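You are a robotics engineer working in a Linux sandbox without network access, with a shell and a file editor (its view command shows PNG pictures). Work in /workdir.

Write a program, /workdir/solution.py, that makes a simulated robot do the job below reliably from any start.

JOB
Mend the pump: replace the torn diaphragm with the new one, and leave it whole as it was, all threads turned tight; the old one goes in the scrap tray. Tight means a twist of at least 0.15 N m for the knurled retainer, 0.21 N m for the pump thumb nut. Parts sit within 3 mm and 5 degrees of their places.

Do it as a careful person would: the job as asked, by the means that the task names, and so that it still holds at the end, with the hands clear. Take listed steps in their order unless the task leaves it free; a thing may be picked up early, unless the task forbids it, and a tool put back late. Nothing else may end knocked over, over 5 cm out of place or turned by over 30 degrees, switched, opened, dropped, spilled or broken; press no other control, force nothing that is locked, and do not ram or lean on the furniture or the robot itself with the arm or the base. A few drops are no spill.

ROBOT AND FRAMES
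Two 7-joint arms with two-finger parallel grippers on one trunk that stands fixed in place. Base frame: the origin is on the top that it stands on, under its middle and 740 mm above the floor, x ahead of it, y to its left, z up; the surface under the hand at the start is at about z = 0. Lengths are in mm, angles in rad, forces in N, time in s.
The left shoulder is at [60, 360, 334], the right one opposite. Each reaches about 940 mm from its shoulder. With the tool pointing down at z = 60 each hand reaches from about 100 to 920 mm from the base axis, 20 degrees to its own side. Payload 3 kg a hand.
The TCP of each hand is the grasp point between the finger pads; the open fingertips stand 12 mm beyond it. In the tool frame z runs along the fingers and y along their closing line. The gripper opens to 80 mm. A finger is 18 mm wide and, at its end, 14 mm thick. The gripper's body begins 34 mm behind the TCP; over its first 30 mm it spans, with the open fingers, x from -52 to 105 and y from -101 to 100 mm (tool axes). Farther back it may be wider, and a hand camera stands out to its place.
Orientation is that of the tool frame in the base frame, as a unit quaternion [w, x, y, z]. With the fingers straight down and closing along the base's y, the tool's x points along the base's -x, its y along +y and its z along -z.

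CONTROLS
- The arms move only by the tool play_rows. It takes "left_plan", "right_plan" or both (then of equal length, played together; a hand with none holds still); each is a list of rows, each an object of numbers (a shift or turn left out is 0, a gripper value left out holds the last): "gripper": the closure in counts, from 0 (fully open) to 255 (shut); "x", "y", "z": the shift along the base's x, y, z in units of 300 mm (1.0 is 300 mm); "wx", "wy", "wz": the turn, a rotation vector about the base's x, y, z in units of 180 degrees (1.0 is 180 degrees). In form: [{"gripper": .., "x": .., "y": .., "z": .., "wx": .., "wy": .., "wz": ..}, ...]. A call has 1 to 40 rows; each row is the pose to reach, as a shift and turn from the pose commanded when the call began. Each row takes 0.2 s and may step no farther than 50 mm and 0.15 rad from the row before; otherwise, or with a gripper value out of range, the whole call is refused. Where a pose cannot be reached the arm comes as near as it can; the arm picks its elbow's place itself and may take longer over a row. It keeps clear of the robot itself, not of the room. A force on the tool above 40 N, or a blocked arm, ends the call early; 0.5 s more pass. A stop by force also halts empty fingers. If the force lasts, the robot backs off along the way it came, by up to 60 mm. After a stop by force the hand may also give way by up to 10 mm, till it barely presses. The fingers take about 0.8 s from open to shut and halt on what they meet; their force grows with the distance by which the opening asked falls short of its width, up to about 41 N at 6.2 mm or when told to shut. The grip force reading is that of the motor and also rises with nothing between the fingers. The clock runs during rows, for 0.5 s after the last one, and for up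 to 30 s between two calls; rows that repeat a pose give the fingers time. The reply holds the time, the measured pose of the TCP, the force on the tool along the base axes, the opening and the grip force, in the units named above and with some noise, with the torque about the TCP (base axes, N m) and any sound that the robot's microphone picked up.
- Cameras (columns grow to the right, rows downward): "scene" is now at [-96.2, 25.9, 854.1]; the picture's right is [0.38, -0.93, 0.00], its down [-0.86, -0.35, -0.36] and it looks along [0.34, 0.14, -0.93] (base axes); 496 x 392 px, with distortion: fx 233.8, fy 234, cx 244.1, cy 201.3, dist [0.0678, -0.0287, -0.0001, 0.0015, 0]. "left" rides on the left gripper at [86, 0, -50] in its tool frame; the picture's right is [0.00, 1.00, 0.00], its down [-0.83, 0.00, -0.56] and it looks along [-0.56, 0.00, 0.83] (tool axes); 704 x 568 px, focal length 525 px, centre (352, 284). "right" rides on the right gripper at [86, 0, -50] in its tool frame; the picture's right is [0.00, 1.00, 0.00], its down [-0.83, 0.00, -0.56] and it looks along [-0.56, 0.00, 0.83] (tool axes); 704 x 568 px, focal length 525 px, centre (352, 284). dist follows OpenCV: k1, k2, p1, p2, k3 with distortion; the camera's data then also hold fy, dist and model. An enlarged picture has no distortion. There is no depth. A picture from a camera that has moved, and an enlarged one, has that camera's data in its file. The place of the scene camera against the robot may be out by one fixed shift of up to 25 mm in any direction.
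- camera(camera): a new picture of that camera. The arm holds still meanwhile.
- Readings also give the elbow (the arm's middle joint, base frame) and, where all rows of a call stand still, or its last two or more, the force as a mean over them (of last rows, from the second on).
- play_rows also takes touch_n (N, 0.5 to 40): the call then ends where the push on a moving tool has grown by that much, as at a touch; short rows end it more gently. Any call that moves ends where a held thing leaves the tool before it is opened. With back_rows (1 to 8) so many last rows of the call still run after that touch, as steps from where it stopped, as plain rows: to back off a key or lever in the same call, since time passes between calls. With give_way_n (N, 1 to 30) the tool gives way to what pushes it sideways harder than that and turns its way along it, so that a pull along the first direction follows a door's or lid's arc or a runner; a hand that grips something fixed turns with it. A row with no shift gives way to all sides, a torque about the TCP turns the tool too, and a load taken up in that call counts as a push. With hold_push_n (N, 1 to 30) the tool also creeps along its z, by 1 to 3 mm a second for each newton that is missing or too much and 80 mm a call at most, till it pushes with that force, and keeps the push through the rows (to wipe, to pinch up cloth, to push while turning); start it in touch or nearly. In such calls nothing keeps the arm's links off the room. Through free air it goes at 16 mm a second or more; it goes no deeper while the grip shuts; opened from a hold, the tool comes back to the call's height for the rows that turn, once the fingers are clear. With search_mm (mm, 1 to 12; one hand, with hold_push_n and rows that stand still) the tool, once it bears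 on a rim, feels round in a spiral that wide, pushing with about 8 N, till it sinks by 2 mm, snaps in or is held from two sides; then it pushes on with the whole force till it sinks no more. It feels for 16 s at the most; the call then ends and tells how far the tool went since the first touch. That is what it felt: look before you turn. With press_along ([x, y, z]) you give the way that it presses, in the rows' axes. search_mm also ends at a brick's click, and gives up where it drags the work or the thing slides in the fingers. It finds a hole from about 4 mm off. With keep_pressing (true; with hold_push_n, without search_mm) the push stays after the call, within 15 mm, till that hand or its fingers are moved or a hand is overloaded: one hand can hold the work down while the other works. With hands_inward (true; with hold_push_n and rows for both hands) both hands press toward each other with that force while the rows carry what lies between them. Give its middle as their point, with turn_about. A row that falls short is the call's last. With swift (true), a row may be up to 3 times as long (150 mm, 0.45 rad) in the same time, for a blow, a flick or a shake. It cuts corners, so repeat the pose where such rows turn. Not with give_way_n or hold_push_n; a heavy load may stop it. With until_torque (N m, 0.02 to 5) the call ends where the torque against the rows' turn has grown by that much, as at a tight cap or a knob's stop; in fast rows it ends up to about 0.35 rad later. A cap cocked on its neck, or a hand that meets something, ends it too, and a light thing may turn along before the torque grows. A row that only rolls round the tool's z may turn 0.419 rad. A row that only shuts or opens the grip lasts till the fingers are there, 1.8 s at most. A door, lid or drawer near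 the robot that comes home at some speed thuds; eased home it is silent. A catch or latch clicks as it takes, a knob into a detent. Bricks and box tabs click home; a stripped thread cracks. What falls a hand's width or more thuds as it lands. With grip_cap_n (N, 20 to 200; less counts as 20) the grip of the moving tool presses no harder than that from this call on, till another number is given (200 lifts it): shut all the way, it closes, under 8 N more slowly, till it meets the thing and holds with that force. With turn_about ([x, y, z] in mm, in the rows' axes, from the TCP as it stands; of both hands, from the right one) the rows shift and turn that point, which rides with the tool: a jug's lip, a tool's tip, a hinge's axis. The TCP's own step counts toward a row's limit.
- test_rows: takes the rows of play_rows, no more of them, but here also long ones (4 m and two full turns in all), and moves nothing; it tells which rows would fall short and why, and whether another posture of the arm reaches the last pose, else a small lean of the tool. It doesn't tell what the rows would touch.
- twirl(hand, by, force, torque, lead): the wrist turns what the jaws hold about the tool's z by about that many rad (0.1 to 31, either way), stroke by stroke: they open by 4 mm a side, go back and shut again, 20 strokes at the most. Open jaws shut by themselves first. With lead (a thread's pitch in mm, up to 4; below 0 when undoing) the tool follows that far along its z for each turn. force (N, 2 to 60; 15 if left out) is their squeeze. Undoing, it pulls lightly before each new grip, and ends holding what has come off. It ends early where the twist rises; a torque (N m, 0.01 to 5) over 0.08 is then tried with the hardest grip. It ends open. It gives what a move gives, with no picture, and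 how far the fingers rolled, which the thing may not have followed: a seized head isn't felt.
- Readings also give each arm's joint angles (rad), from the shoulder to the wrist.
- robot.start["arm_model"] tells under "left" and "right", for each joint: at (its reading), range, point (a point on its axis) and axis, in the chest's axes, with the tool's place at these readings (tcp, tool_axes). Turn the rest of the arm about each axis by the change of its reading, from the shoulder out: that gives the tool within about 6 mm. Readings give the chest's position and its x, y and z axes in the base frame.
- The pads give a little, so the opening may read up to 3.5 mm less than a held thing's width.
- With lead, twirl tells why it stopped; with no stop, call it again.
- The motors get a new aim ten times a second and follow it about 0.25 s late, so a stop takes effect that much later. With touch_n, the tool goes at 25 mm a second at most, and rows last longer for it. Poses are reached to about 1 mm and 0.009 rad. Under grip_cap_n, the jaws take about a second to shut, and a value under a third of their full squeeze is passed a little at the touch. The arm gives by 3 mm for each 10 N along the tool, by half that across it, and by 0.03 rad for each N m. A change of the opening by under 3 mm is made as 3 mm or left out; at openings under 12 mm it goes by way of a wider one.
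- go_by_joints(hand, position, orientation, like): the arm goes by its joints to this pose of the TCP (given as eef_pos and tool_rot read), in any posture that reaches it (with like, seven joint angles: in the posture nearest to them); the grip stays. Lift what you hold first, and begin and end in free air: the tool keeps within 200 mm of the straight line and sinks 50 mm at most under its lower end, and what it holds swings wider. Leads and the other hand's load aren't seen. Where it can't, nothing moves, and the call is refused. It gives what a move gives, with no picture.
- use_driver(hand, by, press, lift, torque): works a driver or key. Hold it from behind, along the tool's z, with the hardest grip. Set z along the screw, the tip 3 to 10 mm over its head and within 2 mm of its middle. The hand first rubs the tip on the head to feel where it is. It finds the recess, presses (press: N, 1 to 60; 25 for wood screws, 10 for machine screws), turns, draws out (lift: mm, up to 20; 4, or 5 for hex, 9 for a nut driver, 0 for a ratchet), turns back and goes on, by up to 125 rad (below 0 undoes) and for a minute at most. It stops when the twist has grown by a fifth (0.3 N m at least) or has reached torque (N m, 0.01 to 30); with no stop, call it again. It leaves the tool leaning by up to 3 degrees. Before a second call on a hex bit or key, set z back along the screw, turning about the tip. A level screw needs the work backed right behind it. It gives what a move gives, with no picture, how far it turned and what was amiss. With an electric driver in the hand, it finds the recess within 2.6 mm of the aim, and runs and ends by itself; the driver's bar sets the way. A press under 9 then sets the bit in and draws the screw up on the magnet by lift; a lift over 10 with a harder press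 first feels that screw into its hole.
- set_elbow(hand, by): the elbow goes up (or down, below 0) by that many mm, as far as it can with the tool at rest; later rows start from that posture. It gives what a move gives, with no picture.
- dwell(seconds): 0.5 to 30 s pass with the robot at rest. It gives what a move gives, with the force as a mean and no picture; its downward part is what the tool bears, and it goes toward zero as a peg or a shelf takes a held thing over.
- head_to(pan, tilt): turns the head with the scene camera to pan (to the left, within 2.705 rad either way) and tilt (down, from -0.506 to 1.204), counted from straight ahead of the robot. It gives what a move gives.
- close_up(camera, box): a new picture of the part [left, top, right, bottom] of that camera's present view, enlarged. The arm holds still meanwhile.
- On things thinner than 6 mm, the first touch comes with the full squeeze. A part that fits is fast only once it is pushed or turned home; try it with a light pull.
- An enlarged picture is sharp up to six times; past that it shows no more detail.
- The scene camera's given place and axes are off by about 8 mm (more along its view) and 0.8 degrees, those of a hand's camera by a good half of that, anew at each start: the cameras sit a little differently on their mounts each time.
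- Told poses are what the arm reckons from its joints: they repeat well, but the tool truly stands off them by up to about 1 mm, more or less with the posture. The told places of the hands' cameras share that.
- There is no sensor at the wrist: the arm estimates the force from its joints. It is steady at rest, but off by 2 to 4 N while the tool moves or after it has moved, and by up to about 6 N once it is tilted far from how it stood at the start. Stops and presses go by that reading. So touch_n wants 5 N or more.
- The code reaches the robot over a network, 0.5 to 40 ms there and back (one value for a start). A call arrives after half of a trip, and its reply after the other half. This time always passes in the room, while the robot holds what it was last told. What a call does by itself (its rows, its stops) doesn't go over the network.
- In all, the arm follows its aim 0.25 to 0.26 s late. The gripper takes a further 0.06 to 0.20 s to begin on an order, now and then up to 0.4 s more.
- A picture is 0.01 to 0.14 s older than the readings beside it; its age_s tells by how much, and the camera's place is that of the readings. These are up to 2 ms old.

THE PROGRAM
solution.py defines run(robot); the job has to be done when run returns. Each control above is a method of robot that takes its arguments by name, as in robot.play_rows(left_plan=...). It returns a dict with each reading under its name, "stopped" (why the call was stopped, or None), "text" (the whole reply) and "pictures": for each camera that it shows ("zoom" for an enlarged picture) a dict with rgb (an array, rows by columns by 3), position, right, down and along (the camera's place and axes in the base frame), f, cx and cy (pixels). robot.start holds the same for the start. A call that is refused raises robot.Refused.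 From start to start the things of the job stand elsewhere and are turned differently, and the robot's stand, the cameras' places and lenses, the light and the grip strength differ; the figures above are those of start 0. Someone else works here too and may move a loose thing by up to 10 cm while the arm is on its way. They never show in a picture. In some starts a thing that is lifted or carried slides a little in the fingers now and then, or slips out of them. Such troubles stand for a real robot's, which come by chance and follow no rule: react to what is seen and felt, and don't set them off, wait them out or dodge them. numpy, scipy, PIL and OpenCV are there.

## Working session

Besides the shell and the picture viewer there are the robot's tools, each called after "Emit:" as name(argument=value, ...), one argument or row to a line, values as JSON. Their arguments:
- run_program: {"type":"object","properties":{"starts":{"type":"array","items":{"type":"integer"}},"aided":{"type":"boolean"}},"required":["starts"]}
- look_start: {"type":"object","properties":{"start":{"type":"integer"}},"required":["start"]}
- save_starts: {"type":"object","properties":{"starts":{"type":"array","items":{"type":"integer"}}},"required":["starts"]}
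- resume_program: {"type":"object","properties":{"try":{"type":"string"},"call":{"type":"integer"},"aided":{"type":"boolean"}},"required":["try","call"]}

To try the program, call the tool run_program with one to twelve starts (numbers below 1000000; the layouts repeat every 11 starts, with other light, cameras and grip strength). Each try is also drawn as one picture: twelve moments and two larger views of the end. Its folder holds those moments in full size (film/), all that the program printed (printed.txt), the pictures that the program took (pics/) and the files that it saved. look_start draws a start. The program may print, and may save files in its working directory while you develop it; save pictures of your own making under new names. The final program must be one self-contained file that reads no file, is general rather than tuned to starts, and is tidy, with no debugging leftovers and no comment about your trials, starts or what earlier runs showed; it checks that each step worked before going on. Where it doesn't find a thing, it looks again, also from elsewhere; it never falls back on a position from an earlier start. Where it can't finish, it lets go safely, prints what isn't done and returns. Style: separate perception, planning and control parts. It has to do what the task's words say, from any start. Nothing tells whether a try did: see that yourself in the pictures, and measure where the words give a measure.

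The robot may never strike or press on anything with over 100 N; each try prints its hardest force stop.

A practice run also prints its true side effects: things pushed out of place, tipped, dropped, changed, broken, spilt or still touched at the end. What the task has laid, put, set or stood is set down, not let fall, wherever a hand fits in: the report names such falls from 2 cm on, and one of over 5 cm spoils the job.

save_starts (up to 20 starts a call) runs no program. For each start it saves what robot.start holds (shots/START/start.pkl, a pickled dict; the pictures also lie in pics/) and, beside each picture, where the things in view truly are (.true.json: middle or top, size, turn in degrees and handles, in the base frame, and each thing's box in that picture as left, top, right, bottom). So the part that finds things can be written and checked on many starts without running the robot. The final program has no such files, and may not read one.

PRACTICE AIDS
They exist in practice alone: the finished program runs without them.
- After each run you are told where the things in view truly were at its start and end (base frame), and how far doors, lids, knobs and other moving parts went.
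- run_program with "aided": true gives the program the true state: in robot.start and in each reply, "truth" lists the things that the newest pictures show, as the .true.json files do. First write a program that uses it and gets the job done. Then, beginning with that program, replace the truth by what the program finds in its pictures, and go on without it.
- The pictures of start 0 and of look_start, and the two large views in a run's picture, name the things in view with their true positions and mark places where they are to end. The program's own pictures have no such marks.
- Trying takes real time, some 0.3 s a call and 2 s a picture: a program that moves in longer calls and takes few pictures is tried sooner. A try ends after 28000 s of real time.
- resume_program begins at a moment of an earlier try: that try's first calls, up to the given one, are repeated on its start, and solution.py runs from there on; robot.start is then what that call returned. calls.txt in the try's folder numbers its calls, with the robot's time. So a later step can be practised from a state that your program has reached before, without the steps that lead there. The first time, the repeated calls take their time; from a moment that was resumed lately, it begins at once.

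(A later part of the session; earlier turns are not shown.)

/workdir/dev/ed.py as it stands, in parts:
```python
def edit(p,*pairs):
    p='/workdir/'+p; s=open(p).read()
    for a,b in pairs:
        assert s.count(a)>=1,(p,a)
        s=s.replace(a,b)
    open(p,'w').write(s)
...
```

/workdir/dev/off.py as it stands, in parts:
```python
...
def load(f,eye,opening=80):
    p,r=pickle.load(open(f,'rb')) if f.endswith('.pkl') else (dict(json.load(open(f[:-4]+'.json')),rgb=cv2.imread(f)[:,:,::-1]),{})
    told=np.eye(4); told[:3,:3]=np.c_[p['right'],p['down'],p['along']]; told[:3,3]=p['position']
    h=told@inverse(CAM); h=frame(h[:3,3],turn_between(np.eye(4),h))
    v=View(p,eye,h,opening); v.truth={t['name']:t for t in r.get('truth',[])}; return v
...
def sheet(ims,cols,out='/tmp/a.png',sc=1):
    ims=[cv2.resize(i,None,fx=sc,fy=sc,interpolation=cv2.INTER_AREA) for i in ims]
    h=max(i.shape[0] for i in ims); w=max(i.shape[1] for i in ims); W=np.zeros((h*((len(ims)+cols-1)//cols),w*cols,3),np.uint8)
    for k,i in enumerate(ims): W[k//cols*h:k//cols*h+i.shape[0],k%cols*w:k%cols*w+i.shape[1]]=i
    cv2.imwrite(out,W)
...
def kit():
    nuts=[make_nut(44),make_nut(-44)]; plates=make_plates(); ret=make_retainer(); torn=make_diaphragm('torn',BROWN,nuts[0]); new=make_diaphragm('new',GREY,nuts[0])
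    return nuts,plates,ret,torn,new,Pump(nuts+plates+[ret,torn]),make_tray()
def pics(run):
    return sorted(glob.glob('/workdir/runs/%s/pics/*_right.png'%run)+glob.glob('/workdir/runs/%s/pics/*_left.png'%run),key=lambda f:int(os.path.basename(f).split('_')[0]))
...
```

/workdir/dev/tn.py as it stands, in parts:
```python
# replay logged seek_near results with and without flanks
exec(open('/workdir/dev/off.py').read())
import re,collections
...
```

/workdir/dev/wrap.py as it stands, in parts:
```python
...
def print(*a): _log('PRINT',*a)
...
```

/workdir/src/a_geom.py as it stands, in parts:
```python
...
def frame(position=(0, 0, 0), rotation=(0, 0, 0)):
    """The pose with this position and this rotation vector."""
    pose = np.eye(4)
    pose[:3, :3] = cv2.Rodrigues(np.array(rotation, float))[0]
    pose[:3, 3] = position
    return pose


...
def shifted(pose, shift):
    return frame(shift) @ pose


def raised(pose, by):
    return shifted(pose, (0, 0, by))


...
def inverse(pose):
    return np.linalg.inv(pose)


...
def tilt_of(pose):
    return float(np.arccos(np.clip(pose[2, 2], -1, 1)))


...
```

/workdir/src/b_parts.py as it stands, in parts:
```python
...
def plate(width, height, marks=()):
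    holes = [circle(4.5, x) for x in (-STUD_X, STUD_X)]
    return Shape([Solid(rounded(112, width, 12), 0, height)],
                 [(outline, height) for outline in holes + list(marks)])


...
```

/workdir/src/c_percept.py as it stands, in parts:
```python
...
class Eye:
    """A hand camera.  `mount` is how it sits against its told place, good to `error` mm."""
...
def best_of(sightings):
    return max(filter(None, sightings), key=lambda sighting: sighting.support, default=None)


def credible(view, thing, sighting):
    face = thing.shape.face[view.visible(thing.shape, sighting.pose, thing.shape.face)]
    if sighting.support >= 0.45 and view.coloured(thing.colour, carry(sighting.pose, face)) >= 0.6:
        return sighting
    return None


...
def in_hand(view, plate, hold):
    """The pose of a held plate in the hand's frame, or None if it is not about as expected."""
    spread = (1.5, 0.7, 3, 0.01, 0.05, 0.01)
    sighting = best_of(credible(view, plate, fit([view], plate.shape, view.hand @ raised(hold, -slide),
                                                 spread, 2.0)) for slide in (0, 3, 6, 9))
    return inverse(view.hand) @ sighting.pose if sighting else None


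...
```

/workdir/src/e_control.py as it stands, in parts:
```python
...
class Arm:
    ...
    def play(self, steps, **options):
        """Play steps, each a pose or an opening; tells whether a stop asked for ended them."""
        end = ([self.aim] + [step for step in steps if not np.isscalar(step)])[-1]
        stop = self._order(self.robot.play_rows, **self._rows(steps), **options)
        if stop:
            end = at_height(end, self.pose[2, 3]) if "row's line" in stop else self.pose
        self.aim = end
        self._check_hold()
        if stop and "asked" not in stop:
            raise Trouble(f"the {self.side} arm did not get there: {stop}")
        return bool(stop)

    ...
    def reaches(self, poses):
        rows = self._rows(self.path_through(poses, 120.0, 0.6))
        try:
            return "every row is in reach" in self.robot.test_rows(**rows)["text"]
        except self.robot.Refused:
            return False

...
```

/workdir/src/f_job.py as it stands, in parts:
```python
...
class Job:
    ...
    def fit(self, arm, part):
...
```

```bash
cd /workdir && cat src/d_plan.py
```

```text
# --------------------------------------------------------------------------------------------
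# Planning
# --------------------------------------------------------------------------------------------

BASES = {"left": np.array([60.0, 360.0]), "right": np.array([60.0, -360.0])}
TRAVEL = 185.0      # a hand at this height, and what it holds, passes over the pump
OVERHEAD = 335.0    # and at this one over everything
HOVER = 80.0        # from so far above, the camera looks straight at what is then gripped
PLAY = 14.0         # how much wider than a part the fingers open
WHEELING_LAG = 2.5  # by so much the pump falls short of a run
LEANS = (-0.85, 0.48)  # so far a hand on the table may lean from its camera, and toward it
ALL_TURNS = np.pi / 8 * np.arange(-7, 9)
MAST_CLEARANCE = 85.0
BY_END = leaning(level((-38, 0), 15.5), LEANS[0])  # a grip on a plate, in its frame
ROBOT_ZONE = 170.0  # behind this x stand only the arms and the mast, which the robot itself avoids
CAMERA, CAMERA_AXIS = np.array([86.0, 0.0, 50.0]), np.array([-0.561, 0.0, -0.828])
FOREARM = np.array([(-60.0, 130.0, -30.0)])  # where it bulges, from the wrist, with x away from the base


@lru_cache
def hand_shape(opening):
    """A hand's body, box, camera and fingers."""
    outer = opening / 2 + 14
    fingers = [(-outer, 14 - outer), (outer - 14, outer)] if opening else [(-outer, outer)]
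    return Shape([Solid(box(-22, 22, -101, 101), 34, 150), Solid(box(-52, -22, -15, 15), 46, 150),
                  Solid(box(70, 105, -25, 25), 45, 150)]
                 + [Solid(box(-9, 9, *span), -FINGERTIP, 34) for span in fingers])


def finger_points(opening):
    return np.array([(x, side * (opening / 2 + y), z) for x in (-9, 9) for side in (1, -1)
                     for y, z in ((0, -FINGERTIP), (7, -FINGERTIP), (14, -FINGERTIP), (20, 10))])


def palm_points():
    """Points on the outside of a hand's body, of its box and camera, and of the wrist."""
    body = list(product((-22, 22), np.linspace(-101, 101, 9), [34]))
    body += product((-22, 22), np.linspace(-101, 101, 5), [95])
    mounted = [(x, y, 45) for x in (-52, 70, 105) for y in (-25, 25)]
    return np.vstack([body, mounted] + [lifted(circle(52, corners=8), z) for z in (150, 240, 320)])


def hand_points(opening):
    return np.vstack([finger_points(opening), palm_points()])


def carry_all(poses, points):
    poses = np.asarray(poses)
    return np.einsum("nij,mj->nmi", poses[:, :3, :3], points) + poses[:, None, :3, 3]


def shortfall(have, want):
    return np.maximum(0.0, np.subtract(want, have)) ** 2


def floor_gap(floor, points, taper=0.0):
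    """The least gap of some points to the walls and to unknown things."""
    return np.where(points[..., 0] > ROBOT_ZONE, floor.gaps(points, taper), np.inf).min(-1)


def table_gap(pose, opening):
    """How far a hand may still sink before it is too near the table."""
    fingers, palm = (carry(pose, points)[:, 2].min() for points in (finger_points(opening), palm_points()))
    return min(fingers - 0.6, palm - 5)


def is_among(pose, poses, within=10.0):
    return any(distance(pose[:3, 3], other[:3, 3]) < within and angle_between(pose, other) < 0.2
               for other in poses)


def nearness(gap):
    return 4 * shortfall(gap, 10) + 200 * shortfall(gap, 4)


def crowding(floor, things, points):
    """For each set of points, a cost for coming near unknown ground or the things."""
    known = sum(nearness(thing.gaps(points).min(-1)) for thing in things)
    return known + shortfall(floor_gap(floor, points), 20)


def hovering(grip, height=HOVER):
    return grip @ frame((0, 0, height))


def grip_on_pump(pump, part):
    seat = pump.seat_of(part)
    return at_height(seat, max(part.lowest, seat[2, 3] + part.grip))


def looking_at(place, reach, yaw=np.pi, lean=0.595):
    """The hand's pose that aims its camera at a place; at the usual lean, from straight above."""
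    return leaning(level(place, 0, yaw), -lean) @ frame(-CAMERA - reach * CAMERA_AXIS)


def forearm_gap(floor, base, pose):
    wrist = carry(pose, (0, 0, 210))
    return floor_gap(floor, carry(level(wrist, wrist[2], bearing(place_of(pose) - base)), FOREARM))


def with_room(floor, base, poses):
    return [pose for pose in poses
            if min(floor.gaps(carry(pose, hand_points(80))).min(), forearm_gap(floor, base, pose)) > 10]


def plan_lookouts(floor, base, place):
    """Poses from which to look for a thing: aimed at a place, then round about it."""
    poses = [looking_at(place + offset, 445, yaw, lean)
             for yaw, lean in ((np.pi, 0.595), (-1.8, 0.45), (np.pi, 0.0), (1.2, 0.2))
             for offset in ((0, 0), (130, 60), (60, -140), (-90, 0))]
    return with_room(floor, base, poses)


def plan_close_looks(floor, pump, base, point, aside):
    """Poses from which to see a point from several sides, the near ones first."""
    facing = bearing(base - point[:2]) + aside
    sides = ((0, 0.595), (1.3, 0.1), (-1.3, 0.1), (0, 0.1),
             (2.3, 0.1), (-2.3, 0.1), (1.3, 0.595), (-1.3, 0.595))
    poses = [raised(looking_at(point, reach, facing + turn, lean), point[2])
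             for reach in (290, 445) for turn, lean in sides]
    return with_room(floor, base, [pose for pose in poses if pump.shows([point], carry(pose, CAMERA))[0]])


def is_for_right_hand(place):
    """Whether the right hand gets to a place on the table, past the left arm's base."""
    return distance(place, BASES["right"]) < 780 and distance(place, BASES["left"]) > 240


def beside_base(base, azimuth, radius, z, lean=0.0):
    """A hand's pose by its bearing and distance from a base, with the camera on the far side."""
    return leaning(level(base + radius * heading(azimuth), z, azimuth), lean)


def lean_at(radius):
    """How far a hand has to lean at some distance from its base."""
    return np.clip((230 - radius) / 400, 0, 0.2)


def plan_close_views(base, part):
    """Poses from which to see a part that lies close by a base."""
    azimuth, radius = bearing(place_of(part.pose) - base), distance(place_of(part.pose), base)
    outlook = beside_base(base, azimuth, radius + 55, 75, lean_at(radius) / 2)
    return [turned(outlook, 0.4), turned(outlook, -0.4),
            beside_base(base, azimuth, radius + 15, 52, lean_at(radius))]


def plan_close_grips(base, part):
    """Poses in which to grip a part on or by the spares board, those most across its axis first."""
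    way, height = part.middle[:2] - base, part.middle[2]
    lean, ground = lean_at(np.linalg.norm(way)), BOARD_TOP * (height > BOARD_TOP - 1)
    z = max(height + 3, ground + FINGERTIP + 0.6 + 5 * lean)
    grips = [leaning(level(part.middle, z, bearing(way) + turn), lean) for turn in (0, 0.2, -0.2, 0.4, -0.4)]
    return sorted(grips, key=lambda grip: round(abs(grip[:3, 1] @ part.pose[:3, 2]), 2))


def wheeled(pose, turn, run):
    """Where the pump stands after a turn about its tail and a run along its length."""
    return turned(pose @ frame(Pump.TAIL), turn) @ frame((run, 0, 0) - Pump.TAIL)


def wheeling_path(pose, moves, turn_step=0.05, run_step=10.0):
    """The pump's poses along some moves, each of them a turn or a run."""
    path = [pose]
    for turn, run in moves:
        count = int(np.ceil(max(abs(turn) / turn_step, abs(run) / run_step)))
        path += [wheeled(path[-1], turn * k / count, run * k / count) for k in range(1, count + 1)]
    return path


def cost_of_wheeling(floor, tray, pose, moves):
    """A cost for how near the pump and the hand on it come to other things on their way."""
    path = wheeling_path(pose, moves, 0.1, 25.0)
    corners, hands = (carry_all(path, points) for points in
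                      (Pump.SOLE, carry(Pump.MOTOR_GRIP, hand_points(80))))
    return np.max(crowding(floor, [tray], corners) + crowding(floor, [tray], hands)
                  + 2 * shortfall(tray.gaps(corners).min(1), 20))


def plan_way_out(floor, tray, home):
    """Moves that bring the pump to where the right hand has room to turn on its nuts."""
    swing = lifted(circle(108, corners=24), TRAVEL)

    def cost_of_place(turn, run):
        pose = wheeled(home, turn, run)
        nuts = carry(pose, [(STUD_X, 0, 0), (-STUD_X, 0, 0)])
        return (shortfall(np.linalg.norm(nuts[:, :2] - BASES["left"], axis=1).min(), 252)
                + shortfall(np.linalg.norm(nuts, axis=1).min(), 238)
                + 1e4 * shortfall(0.5, abs(wrapped(yaw_of(pose) + 1.35)))
                + 0.1 * crowding(floor, [], (nuts[:, None] + swing).reshape(-1, 3))
                + 10 * abs(turn) + 0.1 * run + 30 * bool(turn or run))

    places = sorted((cost_of_place(turn, run), turn, run)
                    for turn in 0.05 * np.arange(-30, 31) for run in range(0, 300, 6))
    least, moves = np.inf, []
    for cost, turn, run in places:
        if cost >= least:
            break
        cost += cost_of_wheeling(floor, tray, home, [(turn, 0), (0, run)])
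        if cost < least:
            least, moves = cost, [move for move in ((turn, 0), (0, run)) if any(move)]
    return moves


def plan_way_back(floor, tray, pose, home):
    """Moves that bring the pump to its home: make room if need be, aim it, run it, turn it straight."""
    def way_after(first):
        start = wheeled(pose, 0, first)
        way = carry(inverse(start), carry(home, Pump.TAIL))[:2] - Pump.TAIL[:2]
        aim = wrapped(bearing(way), period=np.pi) if abs(way[1]) > 1.0 else 0.0
        run = way @ heading(aim)
        return [(0, first), (aim, 0), (0, run + np.clip(run, -WHEELING_LAG, WHEELING_LAG)),
                (wrapped(yaw_of(home) - yaw_of(pose) - aim), 0)]

    def cost(moves):
        return cost_of_wheeling(floor, tray, pose, moves) + 2000 * moves[1][0] ** 2 + 2 * abs(moves[0][1])

    return min(map(way_after, range(-80, 45, 5)), key=cost)


def plan_spot(floor, things, part, shape):
    """A pose on the table with room for a shape, and for the hand that lays the part there."""
    spots = np.array([level((x, y), 0, yaw) for x in range(280, 700, 8) for y in range(-230, 0, 10)
                      for yaw in (-1.57, -1.87, -1.27)
                      if 345 < distance((x, y), BASES["right"]) < 700])
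    hand = hand_points(part.width + PLAY) + (0, 0, max(part.grip, FINGERTIP))
    body = np.vstack([shape.points[::10], shape.face[::2] * (0.7, 0.3, 0)]) * (1, 1, 0)
    cost = crowding(floor, things, carry_all(spots, np.vstack([hand, body])))
    return spots[np.argmin(cost + 0.5 * spots[:, 0, 3] + 20 * np.abs(spots[:, 0, 0]))]


def assess(floor, things, poses, opening, hover=HOVER):
    """For each pose that a hand comes down to, the least gap to anything, and a cost for coming near."""
    hands = carry_all(poses, np.vstack([hand_points(opening), palm_points() + (0, 0, hover)]))
    edges = np.vstack([carry(thing.pose, thing.shape.points[::3]) for thing in things])
    known = [thing.gaps(hands, from_above=True).min(1) for thing in things]
    known.append(hand_shape(opening).gaps(carry_all(inverse(poses), edges)).min(1))
    unknown, mast = floor_gap(floor, hands, 0.5), np.linalg.norm(hands[..., :2], axis=2).min(1)
    costs = (sum(map(nearness, known)) + shortfall(mast, MAST_CLEARANCE)
             + shortfall(floor_gap(floor, hands), 20) + 200 * shortfall(unknown, 0))
    return np.min(known + [unknown], 0), costs


def awkwardness(floor, base, pose):
    """A cost for a pose in which the arm is cramped or twisted, or its forearm lacks room."""
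    outward = bearing(place_of(pose) - base)
    wrist, beyond = carry(pose, [(0, 0, 210), (0, 0, 600)])
    roll = wrapped(yaw_of(pose) - outward - np.sign(base[1]) * 2.35)
    return (shortfall(distance(wrist[:2], base), 310)
            + 4 * shortfall((beyond[:2] - base) @ heading(outward), 310)
            + 500 * shortfall(2.0, abs(roll)) + 4 * shortfall(forearm_gap(floor, base, pose), 40))


def rank_poses(floor, things, base, poses, opening, liking):
    """A hand's poses in the order to try them, without those that lack room which others have."""
    gaps, costs = assess(floor, things, poses, opening)
    order = np.argsort(costs + liking + [awkwardness(floor, base, pose) for pose in poses])
    return [poses[index] for index in order if gaps[index] > min(gaps.max(), 0) - 4]


def possible_grips(part):
    """The hand's poses round a part, each with a cost for the work that is left to do after it.

    The fingers close across the part's axis.  For a part that is astray the hand may also lean
    about their closing line; as a last resort it takes a small part from above as that lies.
    """
    half, flat = part.shape.top / 2, abs(part.pose[2, 2])
    turns = (0, np.pi) if part.period or flat < 0.8 else ALL_TURNS
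    slides = (0, -16, 16, -33, 33) if part.period and part.astray else (0,)
    leans = np.pi / 30 * np.arange(1, 4 if part.period else 31) if part.astray else []
    for turn, slide in product(turns, slides):
        middle = part.pose @ level((slide, 0), half, turn)
        cost = (600 if part.period else 20) * abs(turn) + 40 * abs(slide)
        yield hovering(middle, part.grip - half), cost
        for lean in np.r_[leans, np.negative(leans)]:
            left_over = abs(lean - np.clip(lean, *LEANS))
            yield (raised(leaning(middle, lean), flat * (part.grip - half)),
                   cost + 400 + 300 * abs(lean) + 3000 * left_over)
    if part.thread and flat < 0.95:
        for turn in ALL_TURNS:
            yield level(part.middle, part.middle[2], turn), 5000


def plan_grips(floor, things, base, part):
    """The hand's poses in which to grip a part that lies about, the best first."""
    opening, poses, liking = part.width + PLAY, [], []
    for pose, cost in possible_grips(part):
        rise = max(0.0, -table_gap(pose, opening))
        if tilt_of(pose) > -LEANS[0] or rise > 8:
            continue
        overlap = part.middle[2] + FINGERTIP - pose[2, 3] - rise
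        for more in [0] + [more for more in (4, 8) if part.astray and more <= overlap + 0.5]:
            poses.append(raised(pose, rise + more))
            liking.append(cost + 600 * tilt_of(pose) ** 2 + 30 * (rise + more) ** 2)
    return poses and rank_poses(floor, things, base, poses, opening, liking)


def pushing_poses(part, angle):
    """The poses of a shut hand behind a part, to push it toward an angle, each with a cost."""
    edges = carry(part.pose, part.shape.points)
    back = ((edges - part.middle)[:, :2] @ heading(angle)).min() - 19
    for aside, turn, lean, z in product((0, 13, -13) if part.period else (0, 4, -4), (np.pi / 2, -np.pi / 2),
                                        (0, 0.2, -0.2, 0.4, -0.4, -0.6), (0.7, 7)):
        pose = leaning(level(part.middle, 0, angle) @ level((back, aside), 0, turn), lean)
        pose = raised(pose, z - carry(pose, finger_points(0))[:, 2].min())
        if z < edges[:, 2].max() - 3 and table_gap(pose, 0) > 0:
            yield pose, 20 * abs(aside) + 500 * abs(lean) + 10 * z


def plan_pushes(floor, things, base, part):
    """Ways for a hand to shove a part to where it is easier to grip, the best first."""
    def hindrance(shift):
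        grips = [level(part.middle + shift, max(part.grip, FINGERTIP), yaw + turn)
                 for turn in ((0, np.pi) if part.period else ALL_TURNS)]
        return min(assess(floor, things, grips, part.width + PLAY)[1]
                   + [awkwardness(floor, base, grip) for grip in grips])

    yaw = yaw_of((part if part.period else things[0]).pose)
    core, worth, pushes = carry(part.pose, part.shape.core), hindrance(0) / 2 - 200, []
    for angle, run in product(yaw + (ALL_TURNS[3::4] if part.period else ALL_TURNS[1::2]), (50, 100, 150)):
        way = np.outer(np.linspace(0, run, 5), (*heading(angle), 0))
        left = hindrance(way[-1])
        if left < worth and all(thing.gaps(core + way[:, None]).min() > -2 for thing in things):
            for pose, cost in pushing_poses(part, angle):
                gaps, costs = assess(floor, things, [shifted(pose, shift) for shift in way], 0)
                if gaps.min() > -2:
                    cost += left + 3 * run + costs.max() + awkwardness(floor, base, pose)
                    pushes.append((cost, [pose, shifted(pose, way[-1])]))
    return [way for _, way in sorted(pushes, key=lambda push: push[0])]


def setting_down(part, hold, lean):
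    """The pose of a leaning hand whose part touches the table, with its middle over the origin."""
    hand = leaning(np.eye(4), lean)
    x, y, _ = part.middle_at(hand @ hold)
    return shifted(hand, (-x, -y, -carry(hand @ hold, part.shape.points)[:, 2].min()))


def plan_layings(floor, things, base, part, spot, hold):
    """The hand's poses that lay a held part on a spot, as upright as the hand can hold it."""
    hand = setting_down(part, hold, np.clip(-pitch_of(hold), *LEANS))
    poses = [turned(spot, turn - yaw_of(hand @ hold)) @ hand for turn in ALL_TURNS]
    liking = (3000 if part.period else 20) * np.abs(ALL_TURNS)
    return rank_poses(floor, things, base, poses, part.width + PLAY, liking)


def on_end(plate):
    """The hand's pose that stands a plate, gripped `BY_END`, on its other end, leaning past upright.

    It is given in the frame of the plate as that lies after tipping over.
    """
    return shifted(setting_down(plate, inverse(BY_END), 1.02), (-40, 0, 0))


def plan_room(floor, things, base, hands):
    """Poses of a plate on the table with room for a hand in some poses against it, the best first."""
    spots = np.array([level((x, y), 0, yaw) for x in range(330, 660, 10) for y in range(-220, 0, 10)
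                      for yaw in np.pi / 12 * np.arange(-11, 13)])
    cost = np.zeros(len(spots))
    for hand in hands:
        palms = carry_all(hovering(spots @ hand, 15), palm_points())
        margins = np.where(carry(hand, palm_points())[:, 2] < 110, 30, 14)
        cost += 60 * shortfall(floor.gaps(palms), margins).max(1)
    spots, cost = spots[np.argsort(cost)[:1500]], np.sort(cost)[:1500]
    footprint = [(x, y, 0) for x, y in product(range(-60, 61, 20), range(-45, 46, 18))]
    cost += 5 * crowding(floor, things, carry_all(spots, footprint))
    for poses in (spots @ hand for hand in hands):
        cost += assess(floor, things, poses, 65, 15)[1] + [awkwardness(floor, base, pose) for pose in poses]
    distinct = []
    for spot in spots[np.argsort(cost)[:300]]:
        if not is_among(spot, distinct, 45):
            distinct.append(spot)
    return distinct[:12]


def plan_scrapping(floor, things, base, tray, hold):
    """The hand's poses that lay a held diaphragm in the tray, leaning where the arm needs it."""
    outward = bearing(place_of(tray.pose) - base)
    place = place_of(tray.pose) + 12 * heading(outward)
    choices = [(turn, lean) for turn in np.linspace(-1.6, 1.6, 9) for lean in (0, 0.12, 0.24, 0.36)]
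    poses = []
    for turn, lean in choices:
        pose = leaning(level(place, 0, outward + np.pi + turn), -lean)
        fingers, palm, rim = (carry(pose, points)[:, 2].min() for points in
                              (finger_points(60), palm_points(), carry(hold, lifted(circle(26), 0))))
        poses.append(raised(pose, max(TRAY_FLOOR + 2.5 - min(fingers, rim), tray.shape.top + 3 - palm)))
    liking = [20 * abs(turn) + 300 * lean for turn, lean in choices]
    return rank_poses(floor, things, base, poses, 60, liking)


def plan_routes(floor, path_through, start, goal):
    """Ways for a hand from one pose to another, as lists of poses, the best first."""
    if (distance(place_of(start), place_of(goal)) < 15 and start[2, 3] > goal[2, 3] - 15
            and angle_between(start, goal) < 0.2):
        return [[goal]]
    up, over = (at_height(pose, max(pose[2, 3], TRAVEL)) for pose in (start, goal))
    high_up, high_over = (at_height(pose, max(pose[2, 3], OVERHEAD)) for pose in (start, goal))
    corners = [level((x, y), TRAVEL, yaw) for x in (240, 290) for y in (-140, -90, -40, 40)
               for yaw in (yaw_of(start), yaw_of(goal))]
    ways = [[], [high_up], [high_over], [high_up, high_over]]
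    ways += [[corner] for corner in corners]
    ways += [[corner, at_height(corner, OVERHEAD)] for corner in corners if goal[2, 3] > 300]
    ways += [[at_height(corner, OVERHEAD), corner] for corner in corners if start[2, 3] > 300]
    hand = hand_points(80)

    def cost(way):
        path = np.array(path_through([up] + way + [over], 30.0, 0.3))
        path = path[path[:, 2, 3] > TRAVEL - 1]
        length = np.linalg.norm(np.diff(path[:, :3, 3], axis=0), axis=1).sum()
        return length + 2 * crowding(floor, [], carry_all(path, hand)).max()

    return [[up] + way + [over, goal] for way in sorted(ways, key=cost)]
```

```bash
cd /workdir && sed -n 255,356p runs/036_start101/calls.txt | awk '{printf "%s:%s:%s ", $1,$2,$4} END {print ""}' | sed 's/play_rows/P/g; s/test_rows/t/g'; cat > /tmp/g5.py <<'EOF'
exec(open('/workdir/dev/off.py').read())
R=sys.argv[1]; fs=pics(R)
ims=[]
for i in map(int,sys.argv[3:]):
    im=np.ascontiguousarray(cv2.imread(fs[i])[::-1,::-1]); cv2.putText(im,str(i),(10,40),0,1.4,(0,255,255),3); ims.append(im)
sheet(ims,3,sc=float(sys.argv[2]))
EOF
python3 /tmp/g5.py 036_start101 0.65 22 27 28 29 30 31 32 33 44
```

```text
255:546.0:P 256:546.0:camera 257:546.0:t 258:550.8:P 259:551.7:P 260:552.6:set_elbow 261:552.6:camera 262:557.8:set_elbow 263:557.9:t 264:562.6:P 265:563.3:P 266:564.5:P 267:565.4:P 268:574.1:P 269:574.8:P 270:575.5:P 271:576.6:P 272:578.6:P 273:580.3:t 274:585.0:P 275:586.3:P 276:587.2:P 277:589.8:P 278:591.4:t 279:596.1:P 280:599.0:P 281:601.1:go_by_joints 282:601.1:t 283:605.9:P 284:608.8:P 285:610.2:P 286:612.8:P 287:614.3:t 288:619.2:P 289:620.9:P 290:621.7:go_by_joints 291:621.7:t 292:627.7:P 293:631.0:P 294:632.0:P 295:634.4:P 296:635.9:t 297:640.7:P 298:643.6:P 299:645.7:go_by_joints 300:645.8:t 301:647.6:P 302:648.7:P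 303:650.0:P 304:650.1:t 305:654.2:P 306:654.2:camera 307:654.7:t 308:659.4:P 309:661.6:P 310:661.6:camera 311:661.8:t 312:664.3:P 313:664.4:camera 314:664.6:t 315:669.3:P 316:669.3:camera 317:669.4:t 318:672.1:P 319:672.1:camera 320:672.2:t 321:677.0:P 322:680.1:P 323:680.1:camera 324:683.1:t 325:688.0:P 326:689.5:P 327:689.5:camera 328:689.5:t 329:692.9:P 330:692.9:camera 331:692.9:t 332:697.6:P 333:697.7:camera 334:700.3:t 335:702.4:P 336:702.4:camera 337:702.5:t 338:707.2:P 339:708.1:P 340:708.1:camera 341:708.2:t 342:712.9:P 343:715.4:P 344:715.5:camera 345:718.2:t 346:721.6:P 347:721.6:camera 348:721.6:t 349:725.0:P 350:725.8:set_elbow 351:725.8:camera 352:726.6:set_elbow 353:726.6:t 354:731.4:P 355:731.4:camera 356:734.4:t 
```

View /tmp/a.png

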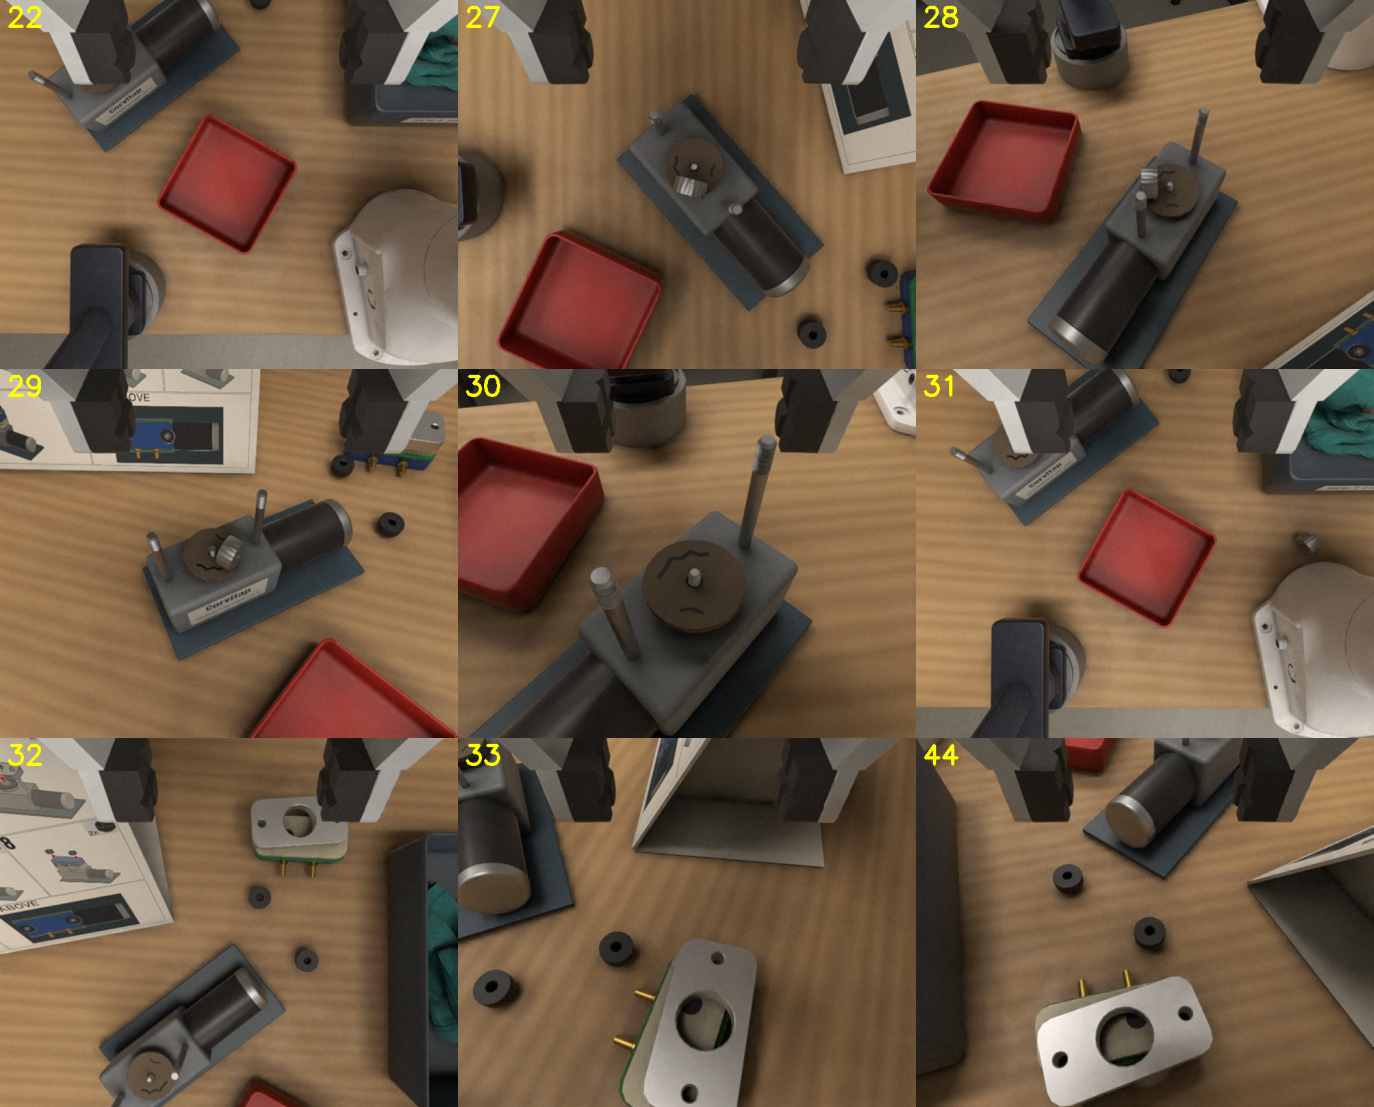

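```bash
cd /workdir && cat > /tmp/g6.py <<'EOF'
exec(open('/workdir/dev/off.py').read())
data=pickle.load(open('/tmp/inhand.pkl','rb'))
nuts,plates,ret,torn,new,pump,tray=kit()
spread=(1.5,0.7,3,0.01,0.05,0.01)
def run(v,p,hold,starts):
    res=[]
    for x,z in starts:
        s=fit([v],p.shape,v.hand@shifted(hold,(x,0,-z)),spread,2.0); h=inverse(v.hand)@s.pose
        res.append((s.support,h,x,z))
    return res
for R,mount,table,error,row in data:
    eye=Eye(); eye.mount,eye.table,eye.error=mount,table,error
    fs=pics(R)
    for i,z in row:
        if not (160<z<163 or 111.6<z<114.1 and any(j==i-1 and 160<zz<163 for j,zz in row)): continue
        if R[-3:] in ('102','106') and i%8: 
            if z>150: continue
        p=plates[1]; v=load(fs[i],eye,55); hold=frame((0,0,-p.grip))
        a=run(v,p,hold,[(0,z) for z in (0,3,6,9)])
        b=run(v,p,hold,[(x,z) for x in (-3,-1.5,0,1.5,3) for z in (-3,-1.5,0,1.5,3)])
        b.sort(key=lambda r:-r[0]); A=max(a,key=lambda r:r[0])
        good=[(r[2],r[3]) for r in b if r[0]>b[0][0]-0.04]
        print(R[-3:],i,z,'old %.2f %s'%(A[0],A[1][:3,3].round(1)),'| best %.2f %s t%.1f'%(b[0][0],b[0][1][:3,3].round(1),np.degrees(tilt_of(b[0][1]))),len(good),good[:9])
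EOF
time python3 /tmp/g6.py
```

```text
100 44 160.8 old 0.48 [ 0.1 -0.  -4.8] | best 0.66 [-1.5 -0.  -6.1] t1.3 6 [(-3, 3), (-1.5, 1.5), (-1.5, -1.5), (-3, 1.5), (-1.5, 0), (0, -3)]
100 45 112.2 old 0.44 [-0.1 -0.1 -4.6] | best 0.68 [-1.7 -0.1 -5.5] t1.0 3 [(-3, 1.5), (-1.5, 0), (-3, 0)]
102 48 161.2 old 0.46 [ 0.3 -0.2 -4.5] | best 0.71 [-1.2 -0.2 -5.3] t0.6 3 [(0, -3), (-3, 0), (-1.5, -1.5)]
102 56 161.3 old 0.44 [ 0.2 -0.2 -4.5] | best 0.71 [-1.3 -0.3 -5.7] t1.2 8 [(-1.5, 0), (0, -1.5), (-3, 1.5), (-1.5, 1.5), (-3, 0), (-3, 3), (-1.5, -1.5), (0, -3)]
102 64 160.6 old 0.44 [ 0.1 -0.3 -4.2] | best 0.68 [-1.5 -0.3 -5.1] t0.7 7 [(-3, 0), (-1.5, -1.5), (-1.5, 0), (0, -3), (0, -1.5), (-3, 1.5), (-3, 3)]
102 69 112.6 old 0.67 [-0.7 -0.3 -5.7] | best 0.70 [-0.8 -0.3 -5.8] t1.0 4 [(-3, 3), (-3, 1.5), (-1.5, 0), (0, 0)]
102 98 112.4 old 0.66 [-0.8 -0.3 -5.7] | best 0.70 [-0.9 -0.3 -5.7] t0.4 5 [(-3, 3), (-1.5, 0), (-1.5, 1.5), (0, -1.5), (0, 0)]
103 46 162.1 old 0.63 [ 0.5  0.1 -5.9] | best 0.65 [ 0.5  0.1 -5.9] t0.8 6 [(1.5, 0), (-1.5, 1.5), (-1.5, 3), (0, 1.5), (0, 0), (1.5, -1.5)]
103 47 112.9 old 0.67 [ 0.5  0.  -5.9] | best 0.68 [ 0.5  0.1 -5.9] t0.9 6 [(0, 1.5), (-1.5, 1.5), (-1.5, 3), (0, 0), (1.5, -1.5), (3, -3)]
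104 44 161.2 old 0.70 [-0.1 -0.1 -4.8] | best 0.71 [-0.1 -0.1 -4.8] t0.8 5 [(-1.5, 0), (1.5, -3), (0, -1.5), (-1.5, 1.5), (0, 0)]
104 45 111.8 old 0.73 [-0.1 -0.1 -4.8] | best 0.73 [-0.1 -0.1 -4.8] t0.9 4 [(0, 0), (-1.5, 0), (-3, 1.5), (-1.5, 1.5)]
105 68 161.5 old 0.56 [-1.   0.1 -6.6] | best 0.68 [-0.7 -0.  -7.5] t1.0 3 [(-1.5, 3), (0, 1.5), (-3, 3)]
105 69 114.0 old 0.61 [-1.  -0.1 -6.3] | best 0.67 [-0.8 -0.1 -7.5] t0.9 3 [(-1.5, 3), (0, 1.5), (-3, 3)]
106 48 161.6 old 0.47 [-0.3 -0.4 -4.1] | best 0.75 [-1.7 -0.4 -4.9] t0.8 5 [(0, -3), (-3, 0), (-1.5, -1.5), (-3, 1.5), (-1.5, 0)]
106 56 161.2 old 0.42 [-0.5 -0.4 -4.3] | best 0.73 [-1.8 -0.5 -5.1] t0.7 2 [(0, -3), (-1.5, -1.5)]
106 64 161.2 old 0.34 [-0.2 -0.1 -5.8] | best 0.73 [-1.9 -0.5 -4.6] t0.6 5 [(-3, -1.5), (-1.5, -1.5), (-1.5, 0), (-3, 0), (-3, 1.5)]
106 72 160.6 old 0.36 [-0.2 -0.3 -5.3] | best 0.71 [-2.3 -0.4 -4.5] t0.9 4 [(-1.5, -3), (-3, -1.5), (-3, 0), (-1.5, -1.5)]
106 80 161.8 old 0.44 [-0.1 -0.4 -4. ] | best 0.75 [-1.5 -0.4 -4.9] t1.0 5 [(-1.5, -1.5), (0, -3), (-3, 0), (-3, 1.5), (-1.5, 0)]
106 88 161.3 old 0.37 [ 0.1 -0.3 -5.3] | best 0.74 [-2.  -0.4 -4.5] t0.9 4 [(-1.5, -1.5), (-1.5, -3), (-3, -1.5), (-3, 0)]
106 93 113.3 old 0.46 [-0.2 -0.6 -5.6] | best 0.78 [-1.6 -0.5 -6.2] t1.0 4 [(0, -1.5), (-1.5, 0), (-1.5, 1.5), (-3, 1.5)]
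107 62 161.1 old 0.62 [-0.2  0.1 -5.5] | best 0.64 [-0.5  0.1 -4.1] t0.9 7 [(0, -1.5), (1.5, -3), (-1.5, 0), (-3, 1.5), (1.5, -1.5), (0, 0), (-1.5, 1.5)]
107 63 112.2 old 0.62 [-0.1  0.1 -5.4] | best 0.69 [-0.1  0.1 -5.4] t1.2 1 [(1.5, -1.5)]
108 44 161.5 old 0.58 [ 0.5 -0.2 -5.2] | best 0.59 [ 0.2 -0.2 -4.3] t1.0 7 [(0, -1.5), (-1.5, 1.5), (0, 0), (1.5, -1.5), (1.5, 0), (1.5, -3), (0, 1.5)]
108 45 112.5 old 0.57 [ 0.3 -0.2 -4.6] | best 0.58 [ 0.3 -0.2 -4.6] t0.4 4 [(0, -1.5), (1.5, -1.5), (0, 0), (-1.5, 1.5)]
109 44 161.5 old 0.63 [-0.3 -0.3 -5.5] | best 0.64 [-0.3 -0.3 -5.5] t0.7 4 [(-1.5, 0), (-1.5, 1.5), (0, 0), (1.5, -3)]
109 45 112.5 old 0.60 [-0.2 -0.3 -5.5] | best 0.63 [-0.6 -0.3 -4.6] t0.6 3 [(0, -1.5), (1.5, -3), (0, 0)]
110 46 162.1 old 0.62 [ 1.4  0.1 -5.5] | best 0.64 [ 1.4  0.1 -5.6] t0.6 7 [(1.5, 1.5), (1.5, -1.5), (1.5, 0), (0, 1.5), (3, -1.5), (0, 0), (0, 3)]
110 47 112.7 old 0.64 [ 1.3  0.1 -5.5] | best 0.64 [ 1.3  0.1 -5.5] t0.5 5 [(0, 0), (-1.5, 3), (1.5, -1.5), (1.5, 0), (1.5, 1.5)]
111 50 161.8 old 0.64 [-0.6  0.  -6.2] | best 0.64 [-0.6  0.  -6.2] t1.0 8 [(0, 0), (-3, 1.5), (-1.5, 1.5), (-3, 3), (-1.5, 0), (-1.5, 3), (1.5, -1.5), (0, -1.5)]
111 51 112.8 old 0.64 [-0.6  0.  -6.3] | best 0.64 [-0.6  0.  -6.3] t1.5 5 [(-1.5, 1.5), (0, 0), (-3, 3), (-3, 1.5), (-1.5, 0)]
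real	0m7.101s
user	0m7.236s
sys	0m0.056s
```

```bash
cd /workdir && cp -r src src_036 && python3 - <<'EOF'
exec(open('dev/ed.py').read())
edit('src/c_percept.py',('''    sighting = best_of(credible(view, plate, fit([view], plate.shape, view.hand @ raised(hold, -slide),
                                                 spread, 2.0)) for slide in (0, 3, 6, 9))
''','''    guesses = [shifted(hold, (x, 0, -slide)) for x in np.linspace(-3.5, 3.5, 11) for slide in (0, 3, 6, 9)]
    sighting = best_of(credible(view, plate, fit([view], plate.shape, view.hand @ guess, spread, 2.0))
                       for guess in guesses)
'''))
EOF
cat > /tmp/g6.py <<'EOF'
exec(open('/workdir/dev/off.py').read())
data=pickle.load(open('/tmp/inhand.pkl','rb'))
nuts,plates,ret,torn,new,pump,tray=kit()
spread=(1.5,0.7,3,0.01,0.05,0.01)
for R,mount,table,error,row in data:
    eye=Eye(); eye.mount,eye.table,eye.error=mount,table,error
    fs=pics(R); row=[r for r in row if not 164.5<r[1]<166.5]; out=[]
    seq=[3,3,2,2]+[1]*(len(row)-4-(0 if R[-3:]=='102' else 2))+[0,0]
    for (i,z),k in zip(row,seq):
        p=plates[k]; v=load(fs[i],eye,p.width); hold=frame((0,0,-p.grip))
        old=best_of(fit([v],p.shape,v.hand@raised(hold,-s),spread,2.0) for s in (0,3,6,9)); ho=inverse(v.hand)@old.pose
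        t0=time.time(); h=in_hand(v,p,hold); dt=time.time()-t0
        s=fit([v],p.shape,v.hand@h,spread,0.5) if h is not None else None
        seatz=(v.hand@h)[2,3]-p.seat[2,3] if z<150 else None
        out.append('%s%s old %.2f [%.1f %.1f] new %.2f [%.1f %.1f] t%.1f%s'%(p.name[:2]+p.name.split()[-1][0],'v' if z<150 else '^',old.support,ho[0,3],ho[2,3]+p.grip,s.support,h[0,3],h[2,3]+p.grip,np.degrees(tilt_of(h)),' short %.1f'%seatz if seatz is not None else ''))
    if R[-3:] in ('102','106'): out=out[:6]+out[-4:]
    print(R[-3:],'%.2fs'%dt); print('   '+'\n   '.join(' | '.join(out[k:k+2]) for k in range(0,len(out),2)))
EOF
time python3 /tmp/g6.py
```

```text
100 0.32s
   chp^ old 0.71 [-1.5 -1.4] new 0.73 [-1.7 -1.5] t0.9 | chpv old 0.69 [-1.4 -1.5] new 0.80 [-1.6 -1.6] t1.5 short -0.6
   vap^ old 0.87 [-1.6 -0.3] new 0.87 [-1.6 -0.3] t0.1 | vapv old 0.73 [-1.5 -0.6] new 0.74 [-1.5 -0.5] t0.3 short 0.1
   heg^ old 0.48 [0.1 0.2] new 0.66 [-1.5 -1.1] t1.3 | hegv old 0.44 [-0.1 0.4] new 0.71 [-1.7 -0.5] t1.0 short -0.2
   puh^ old 0.62 [-1.2 -1.0] new 0.75 [-1.4 -0.5] t0.1 | puhv old 0.73 [-1.1 -1.2] new 0.82 [-1.4 -0.5] t0.2 short 0.3
102 0.32s
   chp^ old 0.86 [-1.0 -0.8] new 0.86 [-1.0 -0.8] t1.0 | chpv old 0.68 [-0.8 -0.8] new 0.77 [-1.0 -0.9] t1.5 short -0.8
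   vap^ old 0.89 [-1.0 -0.1] new 0.88 [-1.0 -0.1] t0.1 | vapv old 0.65 [-0.8 -0.5] new 0.67 [-0.9 -0.3] t0.2 short 0.2
   heg^ old 0.62 [-1.0 -0.7] new 0.70 [-1.1 -0.7] t0.8 | heg^ old 0.46 [0.3 0.5] new 0.67 [-1.2 -0.4] t0.7
   heg^ old 0.67 [-0.9 -0.6] new 0.68 [-0.9 -0.6] t0.8 | hegv old 0.66 [-0.8 -0.7] new 0.63 [-0.9 -0.5] t0.2 short -0.1
   heg^ old 0.47 [-0.5 -0.2] new 0.71 [-1.3 -0.6] t0.9 | heg^ old 0.49 [0.4 0.4] new 0.61 [-1.1 -0.7] t1.0
103 0.32s
   chp^ old 0.83 [0.5 -1.0] new 0.83 [0.4 -1.0] t0.6 | chpv old 0.74 [0.6 -1.0] new 0.76 [0.6 -1.0] t1.0 short -0.2
   vap^ old 0.83 [0.1 0.3] new 0.83 [0.1 0.3] t0.3 | vapv old 0.74 [0.3 0.3] new 0.74 [0.3 0.3] t0.4 short 0.3
   heg^ old 0.63 [0.5 -0.9] new 0.66 [0.5 -0.9] t0.8 | hegv old 0.67 [0.5 -0.9] new 0.69 [0.4 -0.9] t0.9 short -0.0
   puh^ old 0.73 [0.0 0.1] new 0.69 [-0.2 0.5] t0.3 | puhv old 0.75 [-0.3 0.2] new 0.74 [-0.3 0.2] t1.2 short 0.5
104 0.33s
   chp^ old 0.79 [-0.5 -0.3] new 0.80 [-0.6 -0.4] t0.5 | chpv old 0.73 [-0.4 -0.4] new 0.74 [-0.5 -0.4] t0.7 short -0.1
   vap^ old 0.88 [-1.0 0.3] new 0.88 [-1.0 0.3] t0.0 | vapv old 0.79 [-0.8 0.4] new 0.78 [-0.8 0.4] t0.2 short 0.5
   heg^ old 0.70 [-0.1 0.2] new 0.71 [-0.1 0.2] t0.8 | hegv old 0.73 [-0.1 0.2] new 0.72 [-0.1 0.2] t0.9 short 0.0
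   puh^ old 0.76 [-1.2 1.2] new 0.80 [-1.0 0.6] t0.1 | puhv old 0.39 [-0.4 -1.7] new 0.88 [-1.0 0.5] t0.1 short 0.2
105 0.33s
   chp^ old 0.71 [-1.3 -0.6] new 0.75 [-1.3 -0.6] t0.8 | chpv old 0.68 [-1.2 -0.4] new 0.70 [-1.7 -0.7] t0.4 short -0.3
   vap^ old 0.80 [-0.9 -0.2] new 0.79 [-0.9 -0.2] t0.2 | vapv old 0.67 [-0.6 -0.6] new 0.68 [-0.7 -0.5] t0.2 short 0.3
   heg^ old 0.56 [-1.0 -1.6] new 0.67 [-0.7 -2.5] t1.0 | hegv old 0.61 [-1.0 -1.3] new 0.67 [-0.8 -2.5] t0.9 short -0.5
   puh^ old 0.64 [-0.8 -0.4] new 0.62 [-0.9 -0.2] t0.1 | puhv old 0.68 [-0.7 -0.6] new 0.71 [-0.8 -0.9] t1.1 short -0.4
106 0.33s
   chp^ old 0.78 [-1.0 0.3] new 0.78 [-1.0 0.3] t1.0 | chpv old 0.62 [-0.8 0.4] new 0.70 [-1.0 0.2] t1.3 short -0.2
   vap^ old 0.89 [-1.6 0.5] new 0.85 [-1.6 0.5] t0.2 | vapv old 0.50 [-1.0 0.6] new 0.75 [-1.6 0.5] t0.3 short 0.7
   heg^ old 0.36 [-0.7 -1.1] new 0.73 [-2.5 0.1] t0.9 | heg^ old 0.47 [-0.3 0.9] new 0.73 [-1.8 0.1] t0.8
   heg^ old 0.45 [-0.3 -0.4] new 0.73 [-1.6 -1.2] t0.8 | hegv old 0.46 [-0.2 -0.6] new 0.75 [-1.6 -1.2] t1.0 short 0.1
   puh^ old 0.23 [-0.6 -1.1] new 0.77 [-2.2 0.4] t0.5 | puhv old 0.32 [1.8 -1.6] new 0.81 [-2.0 0.2] t0.8 short -0.5
107 0.32s
   chp^ old 0.73 [-0.7 -0.8] new 0.79 [-0.3 -0.9] t1.0 | chpv old 0.70 [-0.2 -0.5] new 0.81 [-0.3 -0.8] t1.0 short -0.4
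   vap^ old 0.78 [-0.6 -0.1] new 0.78 [-0.5 -0.1] t0.2 | vapv old 0.69 [-0.3 -0.3] new 0.70 [-0.4 -0.3] t0.1 short 0.4
   heg^ old 0.62 [-0.2 -0.5] new 0.62 [-0.5 0.8] t0.9 | hegv old 0.62 [-0.1 -0.4] new 0.62 [-0.0 -0.4] t1.2 short -0.2
   puh^ old 0.71 [-0.1 -0.5] new 0.73 [-0.4 0.1] t0.3 | puhv old 0.69 [-0.2 -0.5] new 0.73 [-0.3 -0.1] t0.2 short 0.8
108 0.33s
   chp^ old 0.72 [0.4 -0.2] new 0.76 [0.3 -0.5] t1.2 | chpv old 0.69 [0.6 -0.3] new 0.79 [0.5 -0.4] t1.6 short -0.3
   vap^ old 0.75 [0.3 -0.1] new 0.76 [0.4 -0.1] t0.5 | vapv old 0.64 [0.6 -0.1] new 0.64 [0.3 -0.4] t0.5 short 0.5
   heg^ old 0.58 [0.5 -0.2] new 0.57 [0.5 -0.2] t0.4 | hegv old 0.57 [0.3 0.4] new 0.60 [0.3 0.4] t0.3 short 0.8
   puh^ old 0.78 [0.9 -0.1] new 0.78 [0.9 -0.1] t0.2 | puhv old 0.68 [1.0 0.0] new 0.70 [1.0 -0.2] t0.3 short 0.5
109 0.33s
   chp^ old 0.81 [-0.2 -0.8] new 0.82 [-0.2 -0.8] t0.5 | chpv old 0.72 [-0.1 -0.8] new 0.71 [-0.1 -0.8] t0.9 short -0.2
   vap^ old 0.86 [-0.2 0.0] new 0.87 [-0.2 0.0] t0.1 | vapv old 0.72 [-0.0 0.1] new 0.72 [-0.1 0.1] t0.1 short 0.4
   heg^ old 0.63 [-0.3 -0.5] new 0.64 [-0.3 -0.5] t0.7 | hegv old 0.60 [-0.2 -0.5] new 0.61 [-0.3 -0.5] t0.7 short 0.1
   puh^ old 0.74 [-0.5 -0.0] new 0.73 [-0.5 0.0] t0.2 | puhv old 0.79 [-0.4 -0.2] new 0.78 [-0.4 -0.1] t0.1 short 0.1
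110 0.33s
   chp^ old 0.81 [0.9 -0.8] new 0.77 [0.9 -0.8] t0.7 | chpv old 0.70 [1.0 -0.8] new 0.77 [0.8 -0.9] t1.2 short -0.3
   vap^ old 0.86 [1.1 0.4] new 0.87 [1.1 0.4] t0.3 | vapv old 0.72 [1.2 0.5] new 0.72 [1.2 0.5] t0.1 short 0.6
   heg^ old 0.62 [1.4 -0.5] new 0.60 [1.4 -0.6] t0.6 | hegv old 0.64 [1.3 -0.5] new 0.63 [1.3 -0.5] t0.5 short 0.2
   puh^ old 0.80 [0.9 -0.3] new 0.69 [0.9 -0.3] t0.3 | puhv old 0.80 [0.9 -0.3] new 0.71 [0.9 -0.3] t0.4 short 0.3
111 0.32s
   chp^ old 0.83 [-0.4 -0.7] new 0.83 [-0.4 -0.7] t0.9 | chpv old 0.79 [-0.2 -0.7] new 0.77 [-0.2 -0.7] t1.5 short -0.2
   vap^ old 0.82 [-0.7 -0.6] new 0.80 [-0.6 -0.5] t0.3 | vapv old 0.71 [-0.6 -0.6] new 0.70 [-0.5 -0.8] t0.1 short 0.3
   heg^ old 0.64 [-0.6 -1.2] new 0.63 [-0.7 -1.2] t0.9 | hegv old 0.64 [-0.6 -1.3] new 0.64 [-0.6 -1.3] t1.5 short -0.5
   puh^ old 0.73 [-0.3 0.3] new 0.74 [-0.3 0.2] t0.1 | puhv old 0.75 [-0.3 0.3] new 0.75 [-0.4 0.3] t0.2 short 0.3
real	0m43.542s
user	0m43.594s
sys	0m0.120s
```

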